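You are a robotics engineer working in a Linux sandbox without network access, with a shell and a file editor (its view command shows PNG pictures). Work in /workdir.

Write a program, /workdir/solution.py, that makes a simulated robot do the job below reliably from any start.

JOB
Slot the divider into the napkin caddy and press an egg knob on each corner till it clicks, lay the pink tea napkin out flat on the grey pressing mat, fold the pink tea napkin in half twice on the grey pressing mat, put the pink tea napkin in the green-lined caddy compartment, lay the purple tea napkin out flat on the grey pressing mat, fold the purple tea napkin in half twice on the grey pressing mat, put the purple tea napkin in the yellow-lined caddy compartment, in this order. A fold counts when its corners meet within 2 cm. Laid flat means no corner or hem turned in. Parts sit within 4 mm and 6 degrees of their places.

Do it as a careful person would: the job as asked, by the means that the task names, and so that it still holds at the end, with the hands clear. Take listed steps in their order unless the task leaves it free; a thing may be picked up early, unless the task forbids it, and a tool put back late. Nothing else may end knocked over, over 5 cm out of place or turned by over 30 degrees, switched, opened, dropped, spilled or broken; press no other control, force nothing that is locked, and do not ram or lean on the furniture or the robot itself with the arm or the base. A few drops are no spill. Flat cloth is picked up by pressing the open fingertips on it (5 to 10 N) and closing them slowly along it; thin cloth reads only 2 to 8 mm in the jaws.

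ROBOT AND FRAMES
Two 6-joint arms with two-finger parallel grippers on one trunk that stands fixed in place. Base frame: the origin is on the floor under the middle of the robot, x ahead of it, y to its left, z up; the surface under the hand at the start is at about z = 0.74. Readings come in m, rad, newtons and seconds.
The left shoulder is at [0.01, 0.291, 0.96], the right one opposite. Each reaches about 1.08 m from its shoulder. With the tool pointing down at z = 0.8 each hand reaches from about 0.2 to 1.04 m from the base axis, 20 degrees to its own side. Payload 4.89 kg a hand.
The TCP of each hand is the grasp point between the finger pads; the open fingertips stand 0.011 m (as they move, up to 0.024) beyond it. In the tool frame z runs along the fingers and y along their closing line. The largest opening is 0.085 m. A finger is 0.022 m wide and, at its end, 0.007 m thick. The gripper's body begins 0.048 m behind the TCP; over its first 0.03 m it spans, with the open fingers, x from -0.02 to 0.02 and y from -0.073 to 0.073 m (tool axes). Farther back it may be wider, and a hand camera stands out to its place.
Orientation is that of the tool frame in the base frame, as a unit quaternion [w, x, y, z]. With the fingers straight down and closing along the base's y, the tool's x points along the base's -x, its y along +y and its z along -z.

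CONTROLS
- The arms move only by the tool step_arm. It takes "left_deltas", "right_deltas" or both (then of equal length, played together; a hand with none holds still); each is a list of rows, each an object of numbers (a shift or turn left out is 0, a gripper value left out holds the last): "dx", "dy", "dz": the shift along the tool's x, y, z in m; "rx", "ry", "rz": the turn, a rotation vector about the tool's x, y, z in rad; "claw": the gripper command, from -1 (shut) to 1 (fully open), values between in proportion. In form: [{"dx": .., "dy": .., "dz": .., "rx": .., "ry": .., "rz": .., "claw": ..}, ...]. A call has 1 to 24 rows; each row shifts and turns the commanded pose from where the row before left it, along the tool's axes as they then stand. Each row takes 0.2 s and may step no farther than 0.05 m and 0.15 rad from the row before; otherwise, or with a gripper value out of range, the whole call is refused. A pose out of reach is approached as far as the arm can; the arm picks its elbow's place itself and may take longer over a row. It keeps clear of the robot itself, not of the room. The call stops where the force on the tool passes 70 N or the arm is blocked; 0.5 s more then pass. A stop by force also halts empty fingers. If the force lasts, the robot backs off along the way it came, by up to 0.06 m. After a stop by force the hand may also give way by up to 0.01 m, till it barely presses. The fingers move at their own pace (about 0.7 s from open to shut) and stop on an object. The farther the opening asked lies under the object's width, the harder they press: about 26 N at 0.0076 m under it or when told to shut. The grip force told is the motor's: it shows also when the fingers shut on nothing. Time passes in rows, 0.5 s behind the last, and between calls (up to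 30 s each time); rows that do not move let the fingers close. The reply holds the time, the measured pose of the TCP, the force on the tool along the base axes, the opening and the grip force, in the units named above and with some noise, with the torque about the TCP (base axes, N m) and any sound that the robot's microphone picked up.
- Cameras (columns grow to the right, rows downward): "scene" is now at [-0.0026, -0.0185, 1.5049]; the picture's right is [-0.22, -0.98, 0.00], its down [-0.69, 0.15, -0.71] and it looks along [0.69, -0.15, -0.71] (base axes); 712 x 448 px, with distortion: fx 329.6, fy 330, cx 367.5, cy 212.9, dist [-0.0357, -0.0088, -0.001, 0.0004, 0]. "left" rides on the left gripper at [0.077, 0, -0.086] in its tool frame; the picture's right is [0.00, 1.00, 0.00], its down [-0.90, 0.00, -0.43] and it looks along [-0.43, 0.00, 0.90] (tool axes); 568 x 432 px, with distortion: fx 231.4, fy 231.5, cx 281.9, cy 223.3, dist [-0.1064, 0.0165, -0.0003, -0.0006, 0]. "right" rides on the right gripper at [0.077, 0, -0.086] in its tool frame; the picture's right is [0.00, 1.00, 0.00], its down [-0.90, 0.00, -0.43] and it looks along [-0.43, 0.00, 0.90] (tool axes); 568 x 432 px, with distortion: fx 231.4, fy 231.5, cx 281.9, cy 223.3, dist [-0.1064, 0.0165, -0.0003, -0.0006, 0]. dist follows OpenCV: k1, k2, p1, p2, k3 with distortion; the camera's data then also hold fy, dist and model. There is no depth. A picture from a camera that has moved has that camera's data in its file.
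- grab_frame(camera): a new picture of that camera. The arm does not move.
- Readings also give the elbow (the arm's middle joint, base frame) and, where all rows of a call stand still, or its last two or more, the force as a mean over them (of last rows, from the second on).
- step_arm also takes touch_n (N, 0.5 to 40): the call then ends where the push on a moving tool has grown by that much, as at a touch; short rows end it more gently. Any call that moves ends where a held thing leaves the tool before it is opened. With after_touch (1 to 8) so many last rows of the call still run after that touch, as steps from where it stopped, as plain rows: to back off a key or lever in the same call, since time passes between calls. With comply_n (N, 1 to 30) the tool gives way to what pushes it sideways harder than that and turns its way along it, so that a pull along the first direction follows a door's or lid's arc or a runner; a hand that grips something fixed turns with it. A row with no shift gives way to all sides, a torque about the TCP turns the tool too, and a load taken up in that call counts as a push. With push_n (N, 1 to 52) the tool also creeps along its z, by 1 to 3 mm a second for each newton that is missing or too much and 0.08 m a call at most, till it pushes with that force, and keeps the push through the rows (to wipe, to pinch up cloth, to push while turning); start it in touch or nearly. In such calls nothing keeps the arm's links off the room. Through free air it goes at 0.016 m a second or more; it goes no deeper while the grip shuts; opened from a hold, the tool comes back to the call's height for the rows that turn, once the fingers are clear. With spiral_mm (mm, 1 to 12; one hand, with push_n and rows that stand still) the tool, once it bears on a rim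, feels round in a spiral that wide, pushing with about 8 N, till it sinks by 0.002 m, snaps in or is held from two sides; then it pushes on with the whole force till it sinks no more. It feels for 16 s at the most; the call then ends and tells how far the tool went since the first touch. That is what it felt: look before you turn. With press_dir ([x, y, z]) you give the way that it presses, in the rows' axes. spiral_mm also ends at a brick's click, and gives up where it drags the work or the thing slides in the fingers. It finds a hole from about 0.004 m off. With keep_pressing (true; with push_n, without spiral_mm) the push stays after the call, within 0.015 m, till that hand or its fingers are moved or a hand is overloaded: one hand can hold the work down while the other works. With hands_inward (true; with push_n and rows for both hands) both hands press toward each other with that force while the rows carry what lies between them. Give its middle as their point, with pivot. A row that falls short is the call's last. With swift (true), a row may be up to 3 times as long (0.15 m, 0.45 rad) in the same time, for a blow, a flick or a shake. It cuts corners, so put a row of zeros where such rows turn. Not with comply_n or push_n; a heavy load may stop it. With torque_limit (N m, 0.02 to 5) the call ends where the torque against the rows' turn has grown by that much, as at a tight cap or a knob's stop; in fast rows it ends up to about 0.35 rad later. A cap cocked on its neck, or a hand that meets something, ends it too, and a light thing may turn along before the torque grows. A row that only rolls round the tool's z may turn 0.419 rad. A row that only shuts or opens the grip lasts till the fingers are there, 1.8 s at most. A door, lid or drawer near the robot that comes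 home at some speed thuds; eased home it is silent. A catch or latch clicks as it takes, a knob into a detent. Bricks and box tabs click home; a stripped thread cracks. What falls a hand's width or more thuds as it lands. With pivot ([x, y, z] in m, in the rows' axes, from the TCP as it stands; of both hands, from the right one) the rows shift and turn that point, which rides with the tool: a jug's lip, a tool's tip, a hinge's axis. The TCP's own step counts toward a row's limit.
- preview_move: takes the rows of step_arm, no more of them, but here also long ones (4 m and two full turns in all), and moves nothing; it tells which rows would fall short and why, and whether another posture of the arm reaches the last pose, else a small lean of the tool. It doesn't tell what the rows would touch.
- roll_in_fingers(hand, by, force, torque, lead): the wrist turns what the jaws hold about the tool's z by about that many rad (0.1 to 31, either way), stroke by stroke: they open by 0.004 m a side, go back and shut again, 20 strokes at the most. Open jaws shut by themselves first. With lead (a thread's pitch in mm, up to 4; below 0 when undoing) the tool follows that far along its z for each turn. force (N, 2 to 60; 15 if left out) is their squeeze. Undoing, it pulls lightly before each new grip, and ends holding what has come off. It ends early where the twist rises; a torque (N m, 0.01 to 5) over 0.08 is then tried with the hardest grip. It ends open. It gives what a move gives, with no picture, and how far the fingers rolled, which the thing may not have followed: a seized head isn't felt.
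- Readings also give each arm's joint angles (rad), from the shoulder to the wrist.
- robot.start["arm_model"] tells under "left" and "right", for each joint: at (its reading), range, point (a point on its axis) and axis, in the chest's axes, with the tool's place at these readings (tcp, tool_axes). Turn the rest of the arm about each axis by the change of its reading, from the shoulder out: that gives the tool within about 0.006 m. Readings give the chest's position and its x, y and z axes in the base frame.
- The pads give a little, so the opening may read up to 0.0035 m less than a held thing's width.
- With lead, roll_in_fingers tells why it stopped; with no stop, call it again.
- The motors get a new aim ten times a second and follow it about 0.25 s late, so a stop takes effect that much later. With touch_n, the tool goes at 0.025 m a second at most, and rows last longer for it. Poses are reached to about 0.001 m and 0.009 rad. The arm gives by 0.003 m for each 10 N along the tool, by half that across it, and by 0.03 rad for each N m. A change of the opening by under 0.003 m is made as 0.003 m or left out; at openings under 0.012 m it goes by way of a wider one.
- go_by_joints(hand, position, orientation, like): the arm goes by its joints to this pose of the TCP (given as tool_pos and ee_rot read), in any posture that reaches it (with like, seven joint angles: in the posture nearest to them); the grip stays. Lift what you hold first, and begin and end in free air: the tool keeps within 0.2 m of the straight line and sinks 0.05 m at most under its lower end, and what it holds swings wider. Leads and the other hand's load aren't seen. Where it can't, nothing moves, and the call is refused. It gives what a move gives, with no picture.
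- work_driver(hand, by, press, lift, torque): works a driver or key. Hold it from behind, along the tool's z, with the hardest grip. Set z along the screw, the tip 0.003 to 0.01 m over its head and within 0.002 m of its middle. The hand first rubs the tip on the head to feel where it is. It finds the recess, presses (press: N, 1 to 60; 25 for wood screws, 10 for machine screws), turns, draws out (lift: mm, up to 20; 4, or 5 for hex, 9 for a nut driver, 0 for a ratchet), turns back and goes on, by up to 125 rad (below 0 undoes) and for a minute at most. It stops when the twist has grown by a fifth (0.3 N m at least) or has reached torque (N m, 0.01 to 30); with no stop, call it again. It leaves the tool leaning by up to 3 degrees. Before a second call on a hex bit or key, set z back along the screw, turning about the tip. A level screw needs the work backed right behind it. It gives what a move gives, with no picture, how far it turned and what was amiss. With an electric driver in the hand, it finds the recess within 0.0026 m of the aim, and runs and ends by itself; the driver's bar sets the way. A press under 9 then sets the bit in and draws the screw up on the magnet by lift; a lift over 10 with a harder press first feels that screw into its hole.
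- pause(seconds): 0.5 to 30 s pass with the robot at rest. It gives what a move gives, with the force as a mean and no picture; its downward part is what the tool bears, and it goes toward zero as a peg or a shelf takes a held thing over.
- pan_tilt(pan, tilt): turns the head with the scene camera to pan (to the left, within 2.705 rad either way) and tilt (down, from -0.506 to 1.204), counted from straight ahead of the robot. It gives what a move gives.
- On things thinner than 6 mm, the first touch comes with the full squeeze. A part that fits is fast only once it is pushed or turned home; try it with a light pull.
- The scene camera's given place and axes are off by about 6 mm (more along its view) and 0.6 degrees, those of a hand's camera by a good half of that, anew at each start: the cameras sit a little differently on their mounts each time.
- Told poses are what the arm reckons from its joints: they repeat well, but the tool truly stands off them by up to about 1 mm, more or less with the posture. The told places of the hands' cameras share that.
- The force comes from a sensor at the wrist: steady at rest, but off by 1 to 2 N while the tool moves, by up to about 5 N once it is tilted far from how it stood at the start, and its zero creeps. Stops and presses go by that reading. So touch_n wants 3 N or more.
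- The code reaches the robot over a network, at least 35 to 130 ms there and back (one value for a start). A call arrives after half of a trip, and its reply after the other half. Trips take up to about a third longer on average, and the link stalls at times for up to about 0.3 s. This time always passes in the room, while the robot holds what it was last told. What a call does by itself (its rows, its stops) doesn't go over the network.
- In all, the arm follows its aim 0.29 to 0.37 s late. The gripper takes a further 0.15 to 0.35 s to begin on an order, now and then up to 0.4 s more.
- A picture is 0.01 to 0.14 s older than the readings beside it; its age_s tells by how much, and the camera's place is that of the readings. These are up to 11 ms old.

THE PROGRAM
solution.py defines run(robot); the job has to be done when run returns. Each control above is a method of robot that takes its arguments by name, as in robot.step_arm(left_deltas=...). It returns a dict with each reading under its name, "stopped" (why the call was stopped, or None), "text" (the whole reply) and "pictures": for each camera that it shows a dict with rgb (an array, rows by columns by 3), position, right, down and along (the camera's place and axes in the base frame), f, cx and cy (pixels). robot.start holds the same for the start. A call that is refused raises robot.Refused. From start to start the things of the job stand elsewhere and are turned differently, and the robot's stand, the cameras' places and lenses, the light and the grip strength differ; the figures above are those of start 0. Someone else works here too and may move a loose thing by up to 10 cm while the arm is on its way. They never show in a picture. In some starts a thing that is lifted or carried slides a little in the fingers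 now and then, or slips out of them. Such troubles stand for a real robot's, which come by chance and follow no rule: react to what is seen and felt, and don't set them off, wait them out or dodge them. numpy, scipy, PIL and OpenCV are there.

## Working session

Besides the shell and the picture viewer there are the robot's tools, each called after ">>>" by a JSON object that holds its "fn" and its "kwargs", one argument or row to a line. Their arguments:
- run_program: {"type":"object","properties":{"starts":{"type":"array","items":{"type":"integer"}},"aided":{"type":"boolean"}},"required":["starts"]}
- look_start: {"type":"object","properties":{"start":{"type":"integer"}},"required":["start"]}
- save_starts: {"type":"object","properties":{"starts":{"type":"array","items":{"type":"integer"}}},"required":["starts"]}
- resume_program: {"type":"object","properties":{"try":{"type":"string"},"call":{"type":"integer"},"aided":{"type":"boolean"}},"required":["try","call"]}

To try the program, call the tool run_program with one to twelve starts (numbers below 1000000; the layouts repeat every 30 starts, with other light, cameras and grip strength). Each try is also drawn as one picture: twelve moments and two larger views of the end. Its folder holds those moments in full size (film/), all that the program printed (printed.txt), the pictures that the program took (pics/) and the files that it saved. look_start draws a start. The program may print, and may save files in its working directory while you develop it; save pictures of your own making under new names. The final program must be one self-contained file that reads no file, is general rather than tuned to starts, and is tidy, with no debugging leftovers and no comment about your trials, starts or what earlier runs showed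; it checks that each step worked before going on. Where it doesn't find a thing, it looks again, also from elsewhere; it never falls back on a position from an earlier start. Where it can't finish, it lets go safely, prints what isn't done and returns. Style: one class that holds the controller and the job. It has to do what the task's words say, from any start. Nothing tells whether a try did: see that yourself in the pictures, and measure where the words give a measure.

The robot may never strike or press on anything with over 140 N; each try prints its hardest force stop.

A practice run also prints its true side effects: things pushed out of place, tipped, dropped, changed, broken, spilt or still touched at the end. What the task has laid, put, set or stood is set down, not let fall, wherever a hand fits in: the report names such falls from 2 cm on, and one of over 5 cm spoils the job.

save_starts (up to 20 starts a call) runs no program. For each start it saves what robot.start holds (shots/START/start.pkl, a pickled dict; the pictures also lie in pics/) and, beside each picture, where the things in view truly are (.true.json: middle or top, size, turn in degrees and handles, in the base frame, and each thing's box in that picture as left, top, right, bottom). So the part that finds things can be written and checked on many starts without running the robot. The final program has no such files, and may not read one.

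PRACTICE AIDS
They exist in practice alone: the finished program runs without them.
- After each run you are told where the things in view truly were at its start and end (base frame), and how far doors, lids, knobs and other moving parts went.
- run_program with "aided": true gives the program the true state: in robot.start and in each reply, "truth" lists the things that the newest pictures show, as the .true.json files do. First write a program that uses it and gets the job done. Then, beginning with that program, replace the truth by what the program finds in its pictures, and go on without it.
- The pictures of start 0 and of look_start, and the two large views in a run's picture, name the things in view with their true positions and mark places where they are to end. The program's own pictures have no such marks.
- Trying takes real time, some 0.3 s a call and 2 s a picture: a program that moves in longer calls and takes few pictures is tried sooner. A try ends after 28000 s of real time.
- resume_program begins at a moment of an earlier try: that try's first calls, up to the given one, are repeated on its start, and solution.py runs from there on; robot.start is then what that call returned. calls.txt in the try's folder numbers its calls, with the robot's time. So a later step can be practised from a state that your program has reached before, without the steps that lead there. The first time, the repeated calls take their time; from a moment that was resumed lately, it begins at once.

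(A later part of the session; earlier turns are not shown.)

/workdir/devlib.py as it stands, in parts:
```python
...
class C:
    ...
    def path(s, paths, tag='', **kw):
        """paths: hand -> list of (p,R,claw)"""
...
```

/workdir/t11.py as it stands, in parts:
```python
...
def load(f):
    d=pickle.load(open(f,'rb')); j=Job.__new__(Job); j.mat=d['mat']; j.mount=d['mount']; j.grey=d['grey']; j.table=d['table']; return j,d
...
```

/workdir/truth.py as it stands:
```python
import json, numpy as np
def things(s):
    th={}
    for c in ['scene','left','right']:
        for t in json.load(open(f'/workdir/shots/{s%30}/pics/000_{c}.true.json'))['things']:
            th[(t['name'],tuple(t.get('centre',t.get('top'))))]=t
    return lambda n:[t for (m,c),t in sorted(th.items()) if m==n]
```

```bash
cd /workdir && cat src/70_fold.py src/99_run.py dev.py dbg.py lib10.py e24.py h.py; ls
```

```text
    # -------------------------------------------------------------- folding

    def side(self, outline, toward):
        """The outward normal of the outline's side that faces a bearing, and that side's two
        corners, the left one first as seen from outside."""
        corners = self.quadrangle(outline)
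        sides = np.stack([corners, np.roll(corners, -1, axis=0)], axis=1)
        normals = [-self.across(self.unit(end - start)) for start, end in sides]
        index = int(np.argmax(normals @ self.heading(toward)))
        return normals[index], sides[index]

    def trailing_corners(self, colour, near):
        """The left and right corner of the edge that lies nearest to the robot, from the hands' cameras."""
        corners = []
        for hand in HANDS:
            view = self.overhead(self.shoot(hand), near, 0.22, MAT_Z, 0.001)
            patch = self.napkin_patch(view, colour)
            if patch is None:
                return None
            points = view["xy"][patch]
            points = points[points[:, 0] < points[:, 0].min() + 0.06]
            corners.append(points[np.argmax(points @ [-1, SIDE[hand]])])
        return np.array(corners)

    def fold(self, colour, outline, second):
        """Take one side with both hands, lay the other half down ahead of it and bring the held side
        back onto the trailing one, corners on corners. False if the cloth was missed or lost."""
        bite = DOUBLE_BITE if second else FOLD_BITE
        normal, corners = self.side(outline, np.pi / 2 if second else np.pi)
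        along = self.unit(corners[1] - corners[0])
        insets = FOLD_INSETS[second]
        turn = self.wrap(np.pi / 2 - self.bearing(-along))
        inset = bite.width - bite.gap
        length = NAPKIN - inset
        radius = NAPKIN / 2 - inset - 0.003
        x, y = self.mat[:2] + ([-0.12, 0] if second else [-0.16, 0])

        def track(middle):
            return self.hang_track(middle, length, y, turn) + [
                (x + length - 0.035, y, DRAG_RISE, turn), (x + NAPKIN / 2 + 0.005, y, radius, turn)]

        self.park()
        grips = self.pair_grips(outline, corners[0] + insets[0] * along, corners[1] - insets[1] * along, normal, bite, track)
        draw(self, colour, outline, grips, 'fold', second)
        if grips is None:
            return False
        middle, hold = self.hold(grips, bite)
        held = self.placed(np.array([0, 0, turn]), corners - middle)
        lower = None
        if self.plough(grips, bite) and self.carry(hold, track(middle)[:4], rest=1) and self.carry(hold, track(middle)[4:], 0.03, 2):
            lower = self.trailing_corners(colour, (x, y))
            log('lower', lower.tolist(), 'expected', x, y, 'held', held.tolist()); truth(self, 'mid')
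        if lower is not None:
            swing = self.wrap(self.bearing(lower[0] - lower[1]) - np.pi / 2)
            weights = np.array([0.0, 1.0] if second else [0.5, 0.5])
            goal = weights @ (lower - self.placed(np.array([0, 0, swing]), held))
            back = self.heading(swing)
            arc = [(*(goal + radius * (1 - np.sin(angle)) * back), max(radius * np.cos(angle), 0.012), turn + swing,
                    *(FOLD_TILT[second] * angle / (np.pi / 2) * back)) for angle in np.linspace(0, np.pi / 2, 5)]
            self.carry(hold, arc, 0.025, 2)
            self.shoot('right'); truth(self, 'down')
        self.release(HANDS)
        return lower is not None

    # -------------------------------------------------------------- stowing

    def stow(self, colour, outline, sign):
        """Take the folded napkin by its spine and draw it over the caddy's wall into a compartment."""
        bite = STOW_BITE
        normal, corners = self.side(outline, 0.0)
        centre = self.placed(self.caddy, [sign * COMPARTMENT, 0.0])
        inward = self.wrap(self.caddy[2], np.pi) - np.pi / 2
        turn = self.wrap(inward - self.bearing(normal))
        grips = {"right": (self.brim(outline, corners.mean(axis=0), normal), normal, self.bearing(normal) + np.pi / 2, 0.0)}
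        draw(self, colour, outline, grips, 'stow')
        self.park(["left"])
        if not self.plough(grips, bite):
            self.release(["right"])
            return False
        middle, hold = self.hold(grips, bite)
        way = self.heading(inward)
        end = 0.082 - (bite.width - bite.gap)
        track = [(*middle, 0.05, 0.0), (*(middle - 0.03 * normal), 0.17, 0.0), (*(centre - 0.135 * way), 0.17, turn),
                 (*(centre - 0.125 * way), 0.13, turn), (*(centre - 0.06 * way), 0.085, turn), (*(centre + 0.03 * way), 0.05, turn),
                 (*(centre + (end + 0.008) * way), 0.03, turn), (*(centre + end * way), 0.018, turn, *(-STOW_TILT * way))]
        self.carry(hold, track[:3], 0.03, 1); self.shoot('scene'); truth(self, 'hang')
        self.carry(hold, track[3:], 0.025, 1)
        self.release(["right"])
        return True

def run(robot):
    Job(robot).run()

import time
np.set_printoptions(precision=4, suppress=True, linewidth=170)
_log=open('log.txt','w')
def log(*a): print(*a,file=_log,flush=True)
class Spy:
    def __init__(s, robot):
        s.r=robot; s.start=robot.start; s.Refused=robot.Refused; s.truth=robot.start.get('truth'); s.t0=time.time(); s.quiet=False
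        if 'left_tool_pos' not in s.start: s.start=robot.pause(seconds=0.5)
    def __getattr__(s, n):
        f=getattr(s.r,n)
        def g(**k):
            L=f(**k)
            if n=='grab_frame': s.truth=L.get('truth')
            if n=='step_arm' and not s.quiet:
                used=[h for h in HANDS if h+'_deltas' in k]
                extra=[l.replace('the force on the tool changed by as much as was asked','TOUCH').split('; the commanded')[0][:120] for l in L['text'].split('\n') if not l.startswith(('left_','right_','chest','head','clock','left joints allow','right joints allow'))]
                log('  . t=%.1f/%.0f n%d'%(L['clock'],time.time()-s.t0,len(k[used[0]+'_deltas'])),*['%s %.4f %.4f %.4f f%+.1f%+.1f%+.1f o%.1f g%.0f'%(h[0],*L[h+'_tool_pos'],*L[h+'_ft_force'],1000*L[h+'_opening'],L[h+'_gripper_force']) for h in used],{a:b for a,b in k.items() if 'deltas' not in a} or '',extra or '')
            return L
        return g
    def things(s,n): return [t for t in (s.truth or []) if t['name']==n]
    def nap(s,ref=None):
        L=s.things('tea napkin')
        if ref is not None and L: L=[min(L,key=lambda t:np.linalg.norm(np.array(t['centre'][:2])-ref[:2]))]
        for n in L: log('   TRUE nap',n['centre'],n['own_corners'],n['lies_open'],n['top_z'])
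        return L[0] if L else None
import pickle
_n=[0]
def draw(j,colour,outline,grips=None,*info):
    r=j.robot; pic=r.last; c=j.last_c=j.box(outline)[0]; v=j.overhead(pic,c,0.24,MAT_Z,0.0012)
    im=np.ascontiguousarray(np.clip(v['rgb'],0,255).astype(np.uint8)); px=lambda p:tuple(np.round((np.array(p[:2])-v['xy'][0,0])/v['cell']).astype(int).tolist())
    P=outline[j.vertices(outline)]
    for p in P: cv2.circle(im,px(p),2,(255,255,0),-1)
    L=r.things('tea napkin'); n=min(L,key=lambda t:np.linalg.norm(np.array(t['centre'][:2])-c)) if L else None
    if n:
        for p in n['own_corners']: cv2.circle(im,px(p),5,(0,255,0),1)
    for h,g in (grips or {}).items(): cv2.line(im,px(g[0]),px(g[0]-0.02*g[1]),(0,0,255) if h=='left' else (0,0,0),2)
    im=np.ascontiguousarray(im.transpose(1,0,2)[::-1,::-1]); _n[0]+=1
    cv2.putText(im,'%.2f/%s'%(j.spread(outline),n and n['lies_open']),(290,14),0,0.5,(255,255,255),1)
    cv2.imwrite('d%02d.png'%_n[0],im[...,::-1]); pickle.dump(dict(colour=colour,outline=outline,nap=n,mat=j.mat,pic={k:v for k,v in pic.items() if k!='tool'},mount=j.mount,grey=j.grey,table=j.table),open('d%02d.pkl'%_n[0],'wb'))
    log('DRAW',_n[0],colour,'spread %.2f'%j.spread(outline),n and (n['lies_open'],n['top_z'],n['own_corners']),{h:np.round([*g[0],*g[2:]],2).tolist() for h,g in (grips or {}).items()},info)
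_shoot=Job.shoot
def _s(j,c):
    p=_shoot(j,c); j.robot.last=p; return p
Job.shoot=_s
def truth(j,tag=''):
    L=j.robot.things('tea napkin')
    if not L: return
    ref=j.fingertips(j.pose['right'])[:2] if tag=='hang' else j.last_c if tag=='final' else j.mat[:2]
    n=min(L,key=lambda t:np.linalg.norm(np.array(t['centre'][:2])-ref)); C=np.array(n['own_corners'])
    D=lambda a,b:round(1000*np.linalg.norm(C[a]-C[b]))
    log('TRUE',tag,n['own_corners'],n['lies_open'],n['top_z'],'sides',D(0,1),D(1,2),D(2,3),D(3,0),'diag',D(0,2),D(1,3)); return C
import zlib
RNG=[None]
def seed(robot): RNG[0]=np.random.default_rng(zlib.crc32(repr(robot.start['left_tool_pos']).encode()+repr(robot.start['right_tool_pos']).encode())+SALT)
SALT=0
def choose(*a): return a[RNG[0].integers(len(a))]
def pick_bite(j,outline,missed):
    if j.spread(outline)>0.8 and not missed: return choose(Bite(.026,.006,.03,10.,.03),Bite(.026,.006,.05,6.,.03))
    return choose(Bite(.026,.006,.03,10.,.04),Bite(.036,.006,.03,10.,.04),Bite(.036,.006,.05,10.,.04))
def close(j,place,tag):
    h='left' if place[1]>j.mat[1]+.05 else 'right'; j.park([o for o in HANDS if o!=h])
    p=j.look(h,place,0.19,j.outward(h,place)); _n[0]+=1
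    L=j.robot.things('tea napkin'); n=min(L,key=lambda t:np.linalg.norm(np.array(t['centre'][:2])-place[:2])) if L else None
    pickle.dump(dict(tag=tag,place=place,nap=n,mat=j.mat,pic={k:v for k,v in p.items() if k!='tool'},mount=j.mount,grey=j.grey,table=j.table),open('c%02d.pkl'%_n[0],'wb'))
def folds(j,colour,o,sign):
    for second in (False,True):
        if not j.fold(colour,o,second):
            o=j.see_napkin(colour,j.mat[:2]); log('FOLDMISS',second)
            if not j.fold(colour,o,second): log('FOLDMISS',second)
        o=j.see_napkin(colour,j.mat[:2]); truth(j,'fold%d'%(1+second)); log('box',2*j.box(o)[1]); j.robot.last_o=j.robot.last; tr=j.robot.truth
        for c in j.side(o,np.pi)[1][second:]: close(j,c,'fold%d'%(1+second))
        j.robot.last=j.robot.last_o; j.robot.truth=tr
    keep=j.robot.last_o; j.locate_caddy(); j.robot.last=keep; j.robot.truth=tr; j.stow(colour,o,sign); o=j.see_napkin(colour,j.placed(j.caddy,[sign*COMPARTMENT,0])); draw(j,colour,o); truth(j,'final')
def whole(j,colour,sign):
    o=j.flatten(colour); truth(j,'flat'); folds(j,colour,o,sign)
PL=Bite(.026,.006,.0008,14.,.03)
VAR=[dict(bite=PL,tilt=.5,rise=.012),dict(bite=PL,tilt=0,rise=.012),dict(bite=PL,tilt=-.4,rise=.010),dict(bite=PL,tilt=0,rise=.004,slip=1),
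     dict(bite=Bite(.022,-.005,0.,14.,.03),tilt=0,rise=.014,un=1),dict(bite=Bite(.022,-.010,0.,14.,.03),tilt=0,rise=.014,un=1)]
def let_down(j,hold,bite,place,turn,way,V):
    if V.get('un'):
        j.carry(hold,[(*(place-.007*way),.0025,turn)],.006,0)
        def grips(p): return {h:(j.placed(np.array([*p,turn]),o)+(bite.width-bite.gap)*way,way,a[0]+turn,j.pose[h][4]) for h,(o,a) in hold.items()}
        j.slide_jaws(grips(place-.007*way),bite,[0.],8.,1)
        j.slide_jaws(grips(place),bite,[0.,.0125,.017,.0215,bite.width+.004],8.,3)
        j.rise(hold,.04)
    elif V.get('slip'):
        j.set_jaws(hold,.007)
        j.reach_poses({h:j.pose[h]+[*(.025*way),0,0,0,0] for h in hold},step=.006)
        j.reach_poses({h:j.shifted(h,.04) for h in hold},step=.02)
    elif V['tilt']>0: j.release(list(hold))
    else:
        j.reach_poses({h:j.pose[h]+[*(.01*way),0,0,0,0] for h in hold},.02,rest=3)
        j.reach_poses({h:j.shifted(h,.04) for h in hold},step=.02)
def lay(j,grips,bite,turn,whole,V):
    way=j.placed(np.array([0,0,turn]),next(iter(grips.values()))[1])
    if V is None or not whole or way[0]<.9: return j.lay(grips,bite,turn,whole),False
    if not j.plough(grips,bite): j.release(list(grips)); return False,False
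    middle,hold=j.hold(grips,bite); track=j.lay_track(middle,turn,whole); x,y=track[-1][:2]; x+=.02-(bite.width-bite.gap)
    j.carry(hold,track[:4],rest=1)
    ok=j.carry(hold,[track[4],(x-.02,y,.03,turn,-V['tilt'],0),(x,y,V['rise'],turn,-V['tilt'],0)],.04,1)
    let_down(j,hold,bite,np.array([x,y]),turn,way,V); log('LAID',x+bite.width-bite.gap,y); return True,ok
def flat(j,colour,near=None,laid=False):
    global LAY_INSET
    missed,spreads,clean=[],[],False
    for _ in range(14):
        o=j.see_napkin(colour,near); near=o.mean(axis=0); j.lies_flat(o)
        if clean:
            truth(j,'lay v%d i%.3f'%(k,LAY_INSET)); c=j.quadrangle(o)
            if j.spread(o)>.93 and np.linalg.norm(o[:,None]-c,axis=2).min(axis=0).max()<.014: return o
        j.park(); stalled=len(spreads)>2 and max(*spreads[-2:],j.spread(o))<min(spreads[-3]+.05,.8)
        k=int(RNG[0].integers(len(VAR))); V=VAR[k] if j.spread(o)>.78 and len(missed)<2 else None; LAY_INSET=choose(.02,.04) if V else .04
        for plan in chain(j.hem_plans(o,V['bite'] if V else RUN_BITE) if laid and not stalled else (),j.tip_plans(o,laid)):
            place=np.mean([g[0] for g in plan[0].values()],axis=0)
            if sum(np.linalg.norm(place-other)<.025 for other in missed)<2+(j.spread(o)>.78): break
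        else: break
        draw(j,colour,o,plan[0],*plan[2:])
        ok,clean=lay(j,*plan,V)
        if ok: near,laid,missed=j.mat[:2],True,[]; spreads=[] if stalled else spreads+[j.spread(o)]
        else: missed.append(place)
    raise j.Stuck('not flat')
def fold1(j,colour,outline,k,side=.018):
    V=VAR[k]; bite=V['bite']; normal,corners=j.side(outline,np.pi); along=j.unit(corners[1]-corners[0]); turn=j.wrap(np.pi/2-j.bearing(-along))
    inset=bite.width-bite.gap; length=NAPKIN-inset; radius=NAPKIN/2-inset-.003; x,y=j.mat[:2]+[-.125,0]
    track=lambda m:j.hang_track(m,length,y,turn)+[(x+length-.035,y,DRAG_RISE,turn),(x+NAPKIN/2+.005,y,radius,turn)]
    j.park(); grips=j.pair_grips(outline,corners[0]+side*along,corners[1]-side*along,normal,bite,track); draw(j,colour,outline,grips,'fold',k)
    if grips is None: return False
    middle,hold=j.hold(grips,bite); held=j.placed(np.array([0,0,turn]),corners-middle); lower=None
    if j.plough(grips,bite) and j.carry(hold,track(middle)[:4],rest=1) and j.carry(hold,track(middle)[4:],.03,2):
        lower=j.trailing_corners(colour,(x,y)); log('lower',lower.tolist(),'expected',x,y,'held',held.tolist()); truth(j,'mid v%d'%k)
    if lower is None: j.release(HANDS); return False
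    swing=j.wrap(j.bearing(lower[0]-lower[1])-np.pi/2); goal=(lower-j.placed(np.array([0,0,swing]),held)).mean(axis=0); back=j.heading(swing)
    arc=[(*(goal+radius*(1-np.sin(a))*back),max(radius*np.cos(a),V['rise']),turn+swing,*(V['tilt']*a/(np.pi/2)*back)) for a in np.linspace(0,np.pi/2,5)]
    j.carry(hold,arc,.025,2); j.shoot('right'); truth(j,'down')
    let_down(j,hold,bite,goal,turn+swing,-back,V); return True
TWO=[Bite(.036,.005,.0022,10.,.03),Bite(.036,.005,.0018,20.,.03),Bite(.036,.005,.0012,32.,.03),Bite(.046,.005,.0018,20.,.03),Bite(.028,.004,.0018,20.,.03)]
def two(j,colour,o,end):
    k=int(RNG[0].integers(len(TWO))); bite=TWO[k]; normal,c=j.side(o,end*np.pi/2); c=c[np.argsort(c[:,0])]; along=j.unit(c[1]-c[0])
    p=j.brim(o,c[0]+.02*along,normal); lean=choose(0.,.2); g={'right':(p,normal,j.bearing(along),lean)}; j.park(['left'])
    j.plough(g,bite); j.reach_poses({'right':j.pose['right']+[*(-.02*normal),.06,0,0,0]},step=.02,rest=1); j.shoot('right')
    log('TWO',k,end,lean,p.tolist(),normal.tolist(),j.opening('right'),j.reading['right_gripper_force']); truth(j,'two'); snap(j,'two',p)
    j.reach_poses({'right':j.pose['right']+[*(.02*normal),-.06,0,0,0]},step=.02); j.release(['right'],.02)
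def snap(j,tag,place):
    _n[0]+=1; L=j.robot.things('tea napkin'); n=min(L,key=lambda t:np.linalg.norm(np.array(t['centre'][:2])-place[:2])) if L else None
    pickle.dump(dict(tag=tag,place=place,nap=n,mat=j.mat,pic={k:v for k,v in j.robot.last.items() if k!='tool'},mount=j.mount,grey=j.grey,table=j.table),open('c%02d.pkl'%_n[0],'wb'))
def unfold(j,colour,o):
    normal,c=j.side(o,np.pi); along=j.unit(c[1]-c[0]); turn=j.wrap(np.pi/2-j.bearing(-along)); bite=Bite(.026,-.022,0.,12.,.03); j.park()
    g=j.pair_grips(o,c[0]+.055*along,c[1]-.055*along,normal,bite,partial(j.lay_track,turn=turn,whole=True)); draw(j,colour,o,g,'unfold')
    if g: j.lay(g,bite,turn,True)
def assemble(j):
    j.survey(); j.slot_divider(); j.fit_eggs(); log('ASSEMBLED',j.reading['clock'],time.time()-j.robot.t0)
    log('CAL',repr(dict(mat=j.mat.tolist(),table=j.table.tolist(),caddy=j.caddy.tolist(),mount={k:v.tolist() for k,v in j.mount.items()},grey={k:v.tolist() for k,v in j.grey.items()})))
def run(robot):
    r=Spy(robot); j=Job(r); seed(robot); colour='pink'
    try:
        assemble(j); o=flat(j,colour)
        while time.time()-r.t0<2400:
            k=int(RNG[0].integers(len(VAR))); ok=fold1(j,colour,o,k); o=j.see_napkin(colour,j.mat[:2])
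            if ok:
                truth(j,'fold1'); draw(j,colour,o)
                two(j,colour,o,1); two(j,colour,o,-1); o=j.see_napkin(colour,j.mat[:2]); unfold(j,colour,o)
            elif j.spread(o)>.93: log('FOLDMISS',k); continue
            o=flat(j,colour,j.mat[:2],True)
    except j.Stuck as e: log('STUCK',e)
    j.park(); log('END',j.reading['clock'],time.time()-r.t0)
# offline harness: real source + saved pictures
import sys,pickle,numpy as np,cv2,glob,os,json
from cam import load as _load
from truth import things
np.set_printoptions(precision=4, suppress=True, linewidth=170)
log=truth=draw=lambda *a,**k:0
exec(''.join(open(f).read() for f in sorted(glob.glob('/workdir/src/*.py'))))
def blank():
    j=Job.__new__(Job); j.mount={c:np.zeros(6) for c in ('scene',)+HANDS}; j.grey={c:np.array([.05,.15]) for c in j.mount}; j.table=j.mat=j.caddy=None; return j
def pic(f,jaws=.085):
    p=_load(f); p['name']=f[:-4].split('_')[-1]
    if p['name']!='scene':
        a=np.arctan2(.43,.9); A=np.array([[0,1,0],[-np.cos(a),0,-np.sin(a)],[-np.sin(a),0,np.cos(a)]])
        R=Rotation.from_matrix(np.array([p['right'],p['down'],p['along']]).T@A); p.update(jaws=jaws,tool=(p['position']-R.apply(HAND_CAMERA),R))
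    return p
def files(run): return [f for f in sorted(glob.glob(run+'/pics/*.png'),key=lambda f:int(os.path.basename(f).split('_')[0])) if '/000_' not in f]
def surveyed(run):
    c=run+'/survey.pkl'; j=blank()
    if os.path.exists(c): j.__dict__.update(pickle.load(open(c,'rb'))); return j
    P=[pic(f) for f in files(run)[:7]]; j.mat=j.spot_mat(P[0]); j.table=j.spot_table(P[0]); j.calibrate(P); j.table=j.spot_table(P[0])
    pickle.dump(j.__dict__,open(c,'wb')); return j
def load(f):
    d=pickle.load(open(f,'rb')); j=blank(); j.mat=d['mat']; j.mount=d['mount']; j.grey=d['grey']; j.table=d['table']; return j,d
def ortho(j,p,c,half,z,cell):
    v=j.overhead(p,c,half,z,cell); return v,np.ascontiguousarray(np.clip(v['rgb'],0,255).astype(np.uint8))
def px(v,p): return tuple(np.round((np.array(p[:2])-v['xy'][0,0])/v['cell']).astype(int).tolist())
def up(im,text=''):
    im=np.ascontiguousarray(im.transpose(1,0,2)[::-1,::-1]); cv2.putText(im,text,(4,14),0,0.45,(255,255,0),1); return im
def sheet(T,c,out='tmp/m.png'):
    T=T+[T[0]*0]*(-len(T)%c); cv2.imwrite(out,np.vstack([np.hstack(T[i:i+c]) for i in range(0,len(T),c)])[...,::-1])
__pycache__
build.sh
cal.py
cam.py
col.py
dbg.py
dev.py
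devlib.py
e1.py
e10.py
e11.py
e12.py
e13.py
e14.py
e15.py
e16.py
e17.py
e18.py
e19.py
e2.py
e20.py
e21.py
e22.py
e23.py
e24.py
e3.py
e4.py
e5.py
e6.py
e7.py
e8.py
e9.py
fake.py
grips.py
h.py
last.sh
lg.sh
lib10.py
lib8.py
lib9.py
log.txt
mkcal.py
mont.py
off.py
off2.py
pics
runs
shots
solution.py
src
start0
sum.sh
t1.py
t10.py
t11.py
t12.py
t13.py
t14.py
t15.py
t16.py
t2.py
t3.py
t4.py
t5.py
t6.py
t7.py
t8.py
t9.py
tmp
truth.py
```

```bash
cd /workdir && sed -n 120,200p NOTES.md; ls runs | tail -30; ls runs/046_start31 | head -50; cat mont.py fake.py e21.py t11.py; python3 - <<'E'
import json,glob
f=sorted(glob.glob('/workdir/shots/0/pics/*scene.true.json'))[0]
d=json.load(open(f))
for t in (d if isinstance(d,list) else d['things']): print(t)
E
```

```text
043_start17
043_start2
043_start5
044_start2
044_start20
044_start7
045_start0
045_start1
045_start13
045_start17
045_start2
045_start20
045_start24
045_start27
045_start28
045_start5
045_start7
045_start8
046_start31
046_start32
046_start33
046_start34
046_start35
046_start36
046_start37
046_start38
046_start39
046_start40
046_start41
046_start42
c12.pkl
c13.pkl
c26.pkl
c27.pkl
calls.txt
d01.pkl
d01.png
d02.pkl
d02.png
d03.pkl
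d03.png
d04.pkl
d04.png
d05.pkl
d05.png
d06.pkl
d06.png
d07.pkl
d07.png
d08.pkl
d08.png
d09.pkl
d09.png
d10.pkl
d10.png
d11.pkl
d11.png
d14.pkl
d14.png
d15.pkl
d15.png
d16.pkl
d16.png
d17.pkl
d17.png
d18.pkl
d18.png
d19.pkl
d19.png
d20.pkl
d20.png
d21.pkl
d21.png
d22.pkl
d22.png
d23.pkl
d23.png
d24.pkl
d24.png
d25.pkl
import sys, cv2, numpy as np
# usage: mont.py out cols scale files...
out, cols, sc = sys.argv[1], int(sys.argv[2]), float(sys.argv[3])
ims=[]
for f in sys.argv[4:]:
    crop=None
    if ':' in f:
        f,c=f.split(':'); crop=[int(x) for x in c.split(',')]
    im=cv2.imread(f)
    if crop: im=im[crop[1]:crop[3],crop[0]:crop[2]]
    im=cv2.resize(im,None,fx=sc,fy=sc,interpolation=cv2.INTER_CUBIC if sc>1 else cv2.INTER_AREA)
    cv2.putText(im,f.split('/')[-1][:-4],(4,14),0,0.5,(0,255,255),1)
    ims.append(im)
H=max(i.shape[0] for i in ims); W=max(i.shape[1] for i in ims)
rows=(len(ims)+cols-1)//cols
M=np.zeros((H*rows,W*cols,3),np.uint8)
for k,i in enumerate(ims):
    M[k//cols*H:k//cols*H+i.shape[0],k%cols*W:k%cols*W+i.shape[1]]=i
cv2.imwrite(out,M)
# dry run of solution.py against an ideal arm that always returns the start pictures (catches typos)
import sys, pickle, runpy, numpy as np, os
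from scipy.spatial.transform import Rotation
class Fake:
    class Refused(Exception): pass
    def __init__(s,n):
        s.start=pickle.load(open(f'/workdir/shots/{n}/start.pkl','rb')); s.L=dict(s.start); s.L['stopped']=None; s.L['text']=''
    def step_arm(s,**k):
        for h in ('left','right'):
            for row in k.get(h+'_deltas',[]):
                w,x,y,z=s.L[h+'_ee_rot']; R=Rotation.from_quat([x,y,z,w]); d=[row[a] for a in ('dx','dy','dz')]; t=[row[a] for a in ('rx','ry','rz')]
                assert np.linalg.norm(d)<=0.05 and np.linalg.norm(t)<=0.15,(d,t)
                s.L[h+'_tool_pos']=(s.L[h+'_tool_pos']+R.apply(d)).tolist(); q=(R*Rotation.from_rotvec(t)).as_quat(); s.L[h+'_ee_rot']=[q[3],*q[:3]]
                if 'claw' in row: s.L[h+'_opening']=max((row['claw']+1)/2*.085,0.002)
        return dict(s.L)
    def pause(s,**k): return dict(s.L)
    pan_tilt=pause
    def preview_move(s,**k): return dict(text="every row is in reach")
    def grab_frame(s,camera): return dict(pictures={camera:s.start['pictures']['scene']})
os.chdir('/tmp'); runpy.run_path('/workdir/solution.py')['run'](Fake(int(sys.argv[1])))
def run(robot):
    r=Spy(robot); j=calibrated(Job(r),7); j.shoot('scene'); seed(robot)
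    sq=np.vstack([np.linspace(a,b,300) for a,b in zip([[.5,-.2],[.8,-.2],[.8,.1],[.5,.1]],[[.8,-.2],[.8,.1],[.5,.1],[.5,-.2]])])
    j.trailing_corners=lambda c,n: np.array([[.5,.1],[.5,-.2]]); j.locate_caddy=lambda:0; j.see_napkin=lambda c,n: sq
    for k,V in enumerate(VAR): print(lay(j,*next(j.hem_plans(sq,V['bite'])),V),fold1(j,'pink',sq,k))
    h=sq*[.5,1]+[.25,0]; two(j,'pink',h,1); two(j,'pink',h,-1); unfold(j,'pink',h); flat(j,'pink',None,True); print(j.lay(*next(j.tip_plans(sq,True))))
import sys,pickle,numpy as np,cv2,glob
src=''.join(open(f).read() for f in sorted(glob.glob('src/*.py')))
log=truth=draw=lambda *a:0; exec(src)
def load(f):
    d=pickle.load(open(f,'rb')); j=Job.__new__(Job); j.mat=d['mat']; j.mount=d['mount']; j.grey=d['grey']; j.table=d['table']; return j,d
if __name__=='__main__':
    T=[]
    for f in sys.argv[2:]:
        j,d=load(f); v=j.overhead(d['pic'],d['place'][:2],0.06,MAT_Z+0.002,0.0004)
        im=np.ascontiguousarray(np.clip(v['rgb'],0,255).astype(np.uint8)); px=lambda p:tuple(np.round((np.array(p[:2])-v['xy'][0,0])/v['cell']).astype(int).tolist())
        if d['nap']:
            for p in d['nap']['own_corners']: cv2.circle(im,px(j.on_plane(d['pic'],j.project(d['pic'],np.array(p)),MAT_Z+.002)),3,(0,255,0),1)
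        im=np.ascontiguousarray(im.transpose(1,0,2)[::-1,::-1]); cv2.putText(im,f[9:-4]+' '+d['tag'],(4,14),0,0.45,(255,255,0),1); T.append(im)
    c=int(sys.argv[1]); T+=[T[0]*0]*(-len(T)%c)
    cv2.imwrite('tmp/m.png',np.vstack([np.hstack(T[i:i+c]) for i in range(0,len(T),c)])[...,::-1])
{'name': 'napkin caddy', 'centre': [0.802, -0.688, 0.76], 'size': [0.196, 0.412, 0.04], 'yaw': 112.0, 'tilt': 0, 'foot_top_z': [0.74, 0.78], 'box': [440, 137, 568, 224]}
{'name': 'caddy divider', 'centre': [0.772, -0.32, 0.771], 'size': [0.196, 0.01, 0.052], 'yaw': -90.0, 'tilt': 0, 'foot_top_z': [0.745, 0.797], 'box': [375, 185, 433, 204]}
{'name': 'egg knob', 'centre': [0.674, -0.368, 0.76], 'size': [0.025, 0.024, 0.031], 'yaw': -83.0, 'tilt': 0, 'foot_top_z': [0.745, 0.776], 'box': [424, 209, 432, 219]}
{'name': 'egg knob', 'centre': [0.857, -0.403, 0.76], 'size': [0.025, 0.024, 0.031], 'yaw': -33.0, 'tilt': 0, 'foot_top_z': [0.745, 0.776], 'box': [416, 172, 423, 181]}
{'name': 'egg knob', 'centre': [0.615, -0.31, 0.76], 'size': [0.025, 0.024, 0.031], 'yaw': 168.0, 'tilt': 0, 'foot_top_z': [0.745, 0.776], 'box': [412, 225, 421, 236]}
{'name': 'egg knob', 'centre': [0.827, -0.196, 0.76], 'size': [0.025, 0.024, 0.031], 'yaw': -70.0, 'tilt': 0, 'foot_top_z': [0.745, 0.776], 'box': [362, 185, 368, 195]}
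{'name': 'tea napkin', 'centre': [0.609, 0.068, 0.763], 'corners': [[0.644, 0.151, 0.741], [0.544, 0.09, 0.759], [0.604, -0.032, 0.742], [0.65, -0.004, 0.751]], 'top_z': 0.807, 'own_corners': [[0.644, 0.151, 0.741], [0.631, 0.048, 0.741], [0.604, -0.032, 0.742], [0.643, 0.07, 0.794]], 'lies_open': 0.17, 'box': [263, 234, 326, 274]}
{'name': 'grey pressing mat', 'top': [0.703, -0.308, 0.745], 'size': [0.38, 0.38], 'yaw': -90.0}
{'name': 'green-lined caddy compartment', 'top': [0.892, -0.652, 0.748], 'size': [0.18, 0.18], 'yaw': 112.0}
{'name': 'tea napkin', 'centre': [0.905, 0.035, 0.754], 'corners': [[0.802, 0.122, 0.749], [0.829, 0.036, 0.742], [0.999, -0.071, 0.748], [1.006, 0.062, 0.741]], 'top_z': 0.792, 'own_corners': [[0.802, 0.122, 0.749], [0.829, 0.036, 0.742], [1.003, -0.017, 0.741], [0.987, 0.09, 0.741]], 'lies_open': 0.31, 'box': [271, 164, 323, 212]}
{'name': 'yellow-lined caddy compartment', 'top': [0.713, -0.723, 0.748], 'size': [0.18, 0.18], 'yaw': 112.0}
```

```bash
cd /workdir && python3 mont.py tmp/m.png 6 0.62 runs/046_start31/d0[1-9].png runs/046_start31/d1[01].png runs/046_start33/d0[1-9].png runs/046_start34/d0[1-9].png runs/046_start34/d10.png
```

```text
(no output)
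```

View /workdir/tmp/m.png

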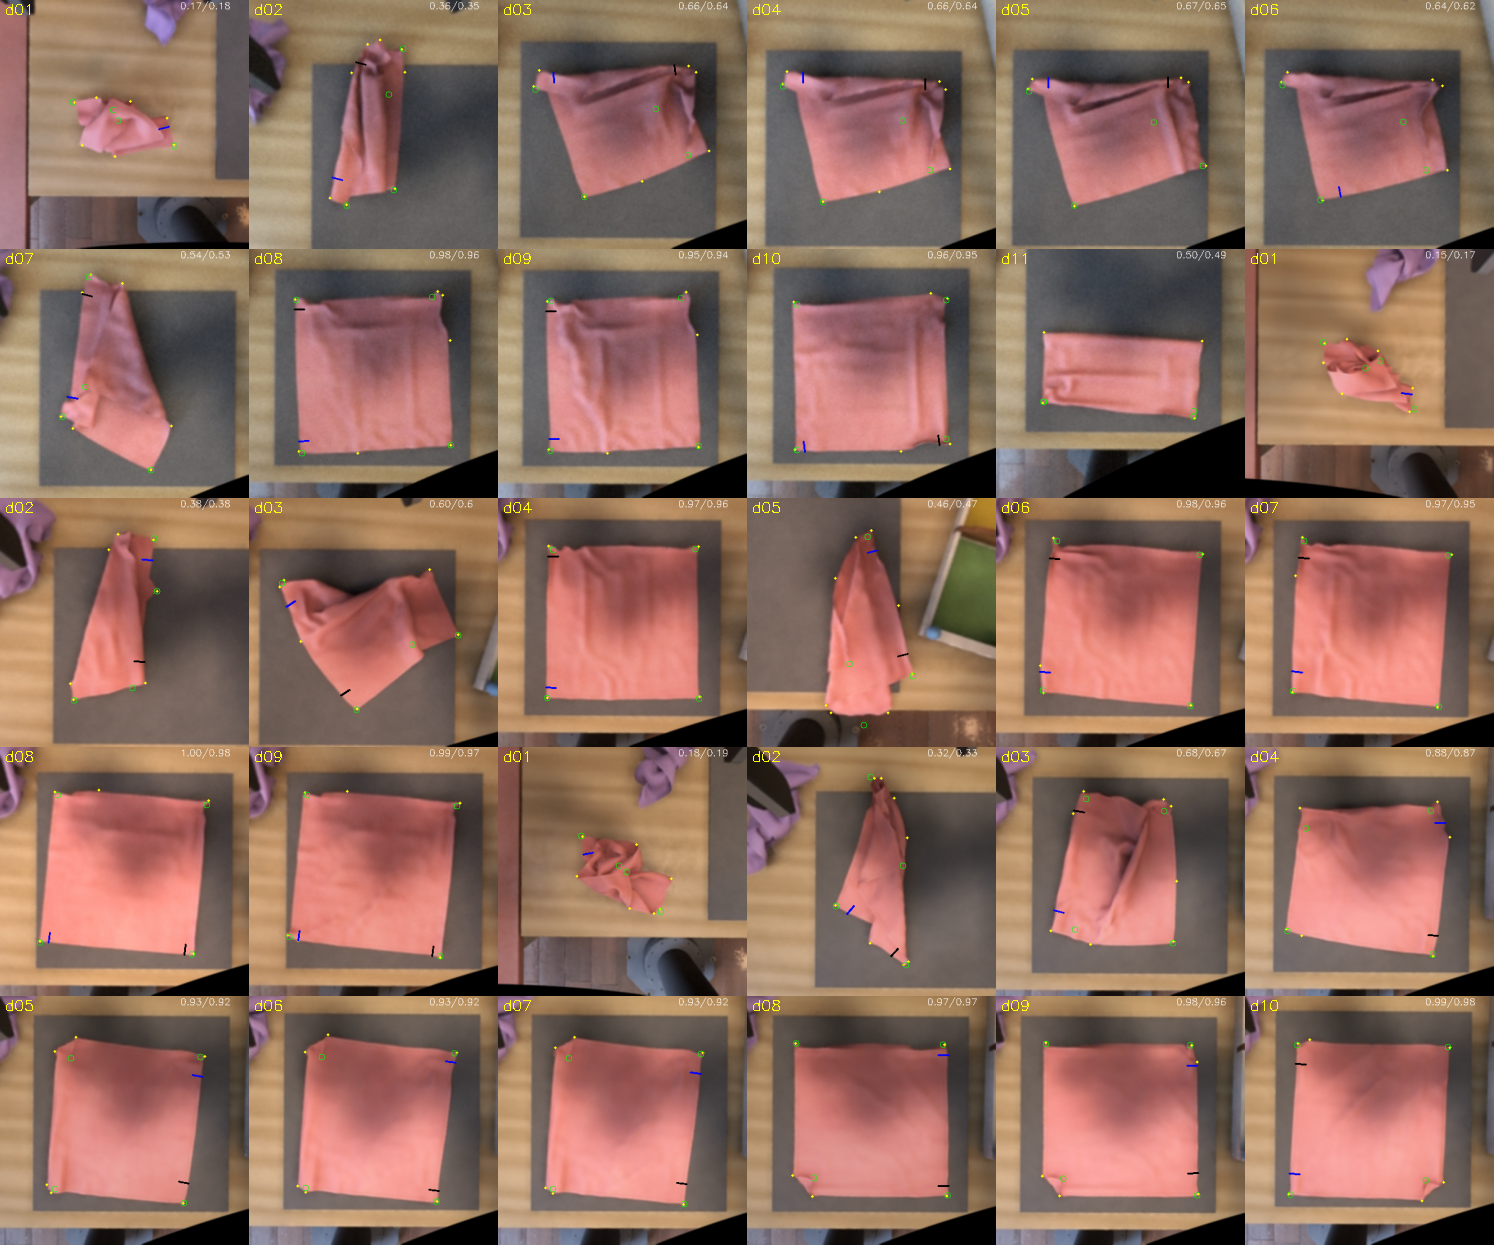

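```bash
cd /workdir && grep -h "TRUE lay" runs/046_*/log.txt | python3 -c "
import sys,re,collections,numpy as np
D=collections.defaultdict(list)
for l in sys.stdin:
    m=re.match(r'TRUE lay v(\d) i([\d.]+) (\[\[.*\]\]) ([\d.]+) ([\d.]+) sides (\d+) (\d+) (\d+) (\d+) diag (\d+) (\d+)',l)
    g=m.groups(); D[g[0]].append((g[1],g[3],g[4],[int(x) for x in g[5:9]],int(g[9])-int(g[10])))
for k in sorted(D):
    print(k)
    for x in D[k]: print('   ',x)
"; python3 - <<'E'
import sys; sys.path.insert(0,'/workdir')
from truth import things
for s in range(30):
    T=things(s); m=[t for t in T if 'mat' in t['name']][0]; c=[t for t in T if t['name']=='napkin caddy'][0]
    print(s,m['top'][:2],m['yaw'],c['centre'][:2],c['yaw'],[ (t['tilt']) for t in T if 'egg' in t['name'] and t['tilt']], end=' | ' if s%2==0 else '\n')
E
```

```text
0
    ('0.040', '0.99', '0.755', [285, 282, 289, 286], 17)
    ('0.020', '0.86', '0.757', [286, 231, 285, 220], 34)
    ('0.040', '0.87', '0.759', [285, 236, 287, 218], 35)
    ('0.020', '0.96', '0.758', [295, 285, 294, 274], 2)
1
    ('0.040', '0.97', '0.76', [288, 294, 279, 297], 13)
    ('0.040', '0.81', '0.766', [272, 214, 294, 279], 29)
    ('0.040', '0.98', '0.759', [262, 264, 290, 292], 56)
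    ('0.040', '0.87', '0.759', [285, 223, 284, 216], 26)
    ('0.040', '0.97', '0.756', [294, 292, 290, 278], 14)
    ('0.040', '0.98', '0.759', [291, 292, 283, 292], 9)
    ('0.020', '0.96', '0.757', [271, 294, 291, 279], 2)
2
    ('0.040', '0.84', '0.761', [283, 223, 286, 213], -9)
    ('0.040', '0.95', '0.757', [286, 294, 292, 282], 5)
    ('0.040', '0.98', '0.758', [290, 287, 286, 288], 14)
    ('0.040', '0.98', '0.759', [287, 289, 290, 295], 15)
    ('0.040', '0.92', '0.763', [255, 251, 285, 250], 26)
    ('0.020', '0.96', '0.758', [279, 280, 286, 285], 22)
    ('0.040', '0.95', '0.76', [268, 279, 283, 283], 19)
    ('0.020', '0.97', '0.758', [289, 295, 294, 291], 1)
    ('0.020', '0.98', '0.761', [280, 289, 288, 280], 26)
    ('0.040', '0.88', '0.762', [291, 260, 283, 216], 44)
    ('0.020', '0.98', '0.764', [292, 287, 284, 297], 0)
    ('0.020', '0.96', '0.762', [277, 282, 285, 292], 17)
    ('0.020', '0.99', '0.759', [278, 275, 286, 293], 23)
    ('0.020', '0.86', '0.763', [228, 275, 216, 289], 4)
    ('0.020', '0.95', '0.763', [291, 261, 266, 275], 10)
3
    ('0.020', '0.86', '0.758', [281, 248, 290, 221], 4)
    ('0.020', '0.87', '0.759', [284, 247, 280, 222], -22)
    ('0.040', '0.98', '0.755', [288, 274, 292, 293], 18)
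    ('0.040', '0.84', '0.767', [261, 239, 289, 244], 49)
    ('0.020', '0.96', '0.758', [291, 284, 280, 288], 22)
    ('0.040', '0.97', '0.763', [291, 294, 261, 277], 25)
    ('0.020', '0.89', '0.757', [286, 255, 282, 225], 49)
    ('0.020', '0.86', '0.766', [294, 250, 276, 213], 57)
4
    ('0.020', '0.95', '0.766', [270, 290, 281, 289], 20)
    ('0.040', '0.85', '0.768', [220, 259, 203, 289], 7)
    ('0.040', '0.93', '0.759', [263, 256, 219, 238], 140)
    ('0.040', '0.97', '0.755', [277, 285, 295, 296], 5)
    ('0.040', '0.94', '0.758', [276, 281, 280, 282], 15)
    ('0.020', '0.86', '0.761', [276, 239, 266, 223], 38)
    ('0.020', '0.89', '0.759', [286, 255, 277, 220], 56)
    ('0.020', '0.86', '0.758', [290, 235, 282, 219], 31)
    ('0.040', '0.96', '0.759', [285, 278, 295, 290], -12)
    ('0.020', '0.96', '0.757', [287, 286, 277, 293], 20)
    ('0.020', '0.95', '0.758', [294, 268, 285, 295], -3)
    ('0.020', '0.94', '0.76', [281, 286, 272, 286], 6)
    ('0.020', '0.95', '0.757', [264, 286, 286, 277], 16)
    ('0.020', '0.86', '0.764', [293, 252, 269, 218], 55)
5
    ('0.040', '0.36', '0.762', [103, 292, 276, 131], 350)
    ('0.040', '0.88', '0.769', [286, 256, 255, 223], 57)
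    ('0.020', '0.4', '0.76', [294, 118, 141, 271], 348)Traceback (most recent call last):
  File "<stdin>", line 4, in <module>
TypeError: 'function' object is not iterable
```

```bash
cd /workdir && cat truth.py; python3 - <<'E'
import json,glob
for s in range(30):
    d=json.load(open(sorted(glob.glob(f'/workdir/shots/{s}/pics/*scene.true.json'))[0])); T=d if isinstance(d,list) else d['things']
    m=[t for t in T if 'mat' in t['name']][0]; c=[t for t in T if t['name']=='napkin caddy'][0]
    print(s,m['top'][:2],m['yaw'],c['centre'][:2],c['yaw'],[ (t['tilt']) for t in T if 'egg' in t['name'] and t['tilt']], end=' | ' if s%2==0 else '\n')
E
grep -n "mid\b\|midlift\|def " lib8.py | head -30
```

```text
import json, numpy as np
def things(s):
    th={}
    for c in ['scene','left','right']:
        for t in json.load(open(f'/workdir/shots/{s%30}/pics/000_{c}.true.json'))['things']:
            th[(t['name'],tuple(t.get('centre',t.get('top'))))]=t
    return lambda n:[t for (m,c),t in sorted(th.items()) if m==n]
0 [0.703, -0.308] -90.0 [0.802, -0.688] 112.0 [] | 1 [0.553, -0.058] -90.0 [0.735, -0.41] 103.0 []
2 [0.603, -0.008] -90.0 [0.704, -0.336] -97.0 [] | 3 [0.553, -0.108] -90.0 [0.644, -0.491] -108.0 []
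4 [0.553, -0.108] -90.0 [0.674, -0.429] -91.0 [] | 5 [0.603, -0.058] -90.0 [0.627, -0.412] -102.0 []
6 [0.653, -0.108] -90.0 [0.738, -0.451] -95.0 [] | 7 [0.653, -0.058] -90.0 [0.704, -0.407] 103.0 []
8 [0.753, -0.008] -90.0 [0.845, -0.401] 92.0 [] | 9 [0.703, -0.058] -90.0 [0.807, -0.439] -99.0 []
10 [0.703, -0.058] -90.0 [0.766, -0.389] -99.0 [] | 11 [0.603, -0.008] -90.0 [0.665, -0.361] -95.0 []
12 [0.653, 0.042] -90.0 [0.677, -0.351] -66.0 [] | 13 [0.753, -0.158] -90.0 [0.895, -0.465] -81.0 []
14 [0.703, 0.042] -90.0 [0.79, -0.358] -108.0 [] | 15 [0.653, -0.108] -90.0 [0.693, -0.431] -85.0 []
16 [0.603, -0.158] -90.0 [0.635, -0.536] 82.0 [] | 17 [0.553, -0.008] -90.0 [0.569, -0.325] -94.0 []
18 [0.553, -0.158] -90.0 [0.601, -0.489] 78.0 [] | 19 [0.653, -0.008] -90.0 [0.766, -0.378] 92.0 []
20 [0.603, -0.108] -90.0 [0.647, -0.512] -87.0 [] | 21 [0.603, -0.108] -90.0 [0.641, -0.494] -113.0 []
22 [0.653, -0.108] -90.0 [0.715, -0.496] 104.0 [] | 23 [0.553, -0.058] -90.0 [0.604, -0.44] -66.0 []
24 [0.653, -0.158] -90.0 [0.766, -0.554] 92.0 [96] | 25 [0.603, -0.158] -90.0 [0.648, -0.555] 92.0 []
26 [0.553, -0.008] -90.0 [0.625, -0.426] -91.0 [] | 27 [0.653, 0.042] -90.0 [0.757, -0.3] 94.0 []
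28 [0.753, -0.108] -90.0 [0.85, -0.475] -68.0 [] | 29 [0.603, -0.008] -90.0 [0.718, -0.39] -111.0 []
1:def show(j,r,near,colour='pink'):
5:def peek(j,r,h,tag=''):
7:def tip(j,h,place,z,yaw,roll=0,lean=0):
9:def near_corners(C):
11:def yawfor(j,h,p,y): 
13:def plough(j,r,h,pt,nb,yaw,w,gap,rolls,f=6,steps=(0.75,0.5,0.0),shots=False):
15:    def at(width,roll): return tip(j,h,pt-(w-gap-width/2)*n,MAT_Z,yaw,-sg*roll)
22:def pin(j,r,h,p,f=6):
25:def wipe(j,r,h,a,b,f=2.0,step=0.008):
29:def pinch2(j,r,spots,w=0.024,f=6):
35:def go(j,L,step=0.03,rest=1): j.move({h:[p[h] for p in L] for h in L[0]},step=step,rest=rest)
36:def pair(j,c,z,line,w,Y):
38:def taut(j,c,z,line,w,Y,most):
43:def plough2(j,r,G,w=0.026,gap=0.006,roll=0.05,f=6):
45:    def at(h,width):
56:def midfold(j,r,C,m):
66:def hold(j,hands):
69:    def at(c,z,turn=0,spread=0):
72:def spread4(C): return max(np.linalg.norm(a-b) for a in C for b in C)
73:def hemgrip(j,h,pt,nb,yaw,w,gap,roll,lean=0):
76:def grab(j,r,G,w,f):
78:    def at(h,width): p=G[h][0].copy(); p[:2]+=G[h][1]*width; return p
88:def deep(j,r,h,pt,nb,yaw,w,gap,t,f,n=4,shots=False):
90:    def at(width): return tip(j,h,pt-(w-gap-width/2)*nn,MAT_Z,yaw,-sg*t/(max(width,0.012)+0.007))
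```

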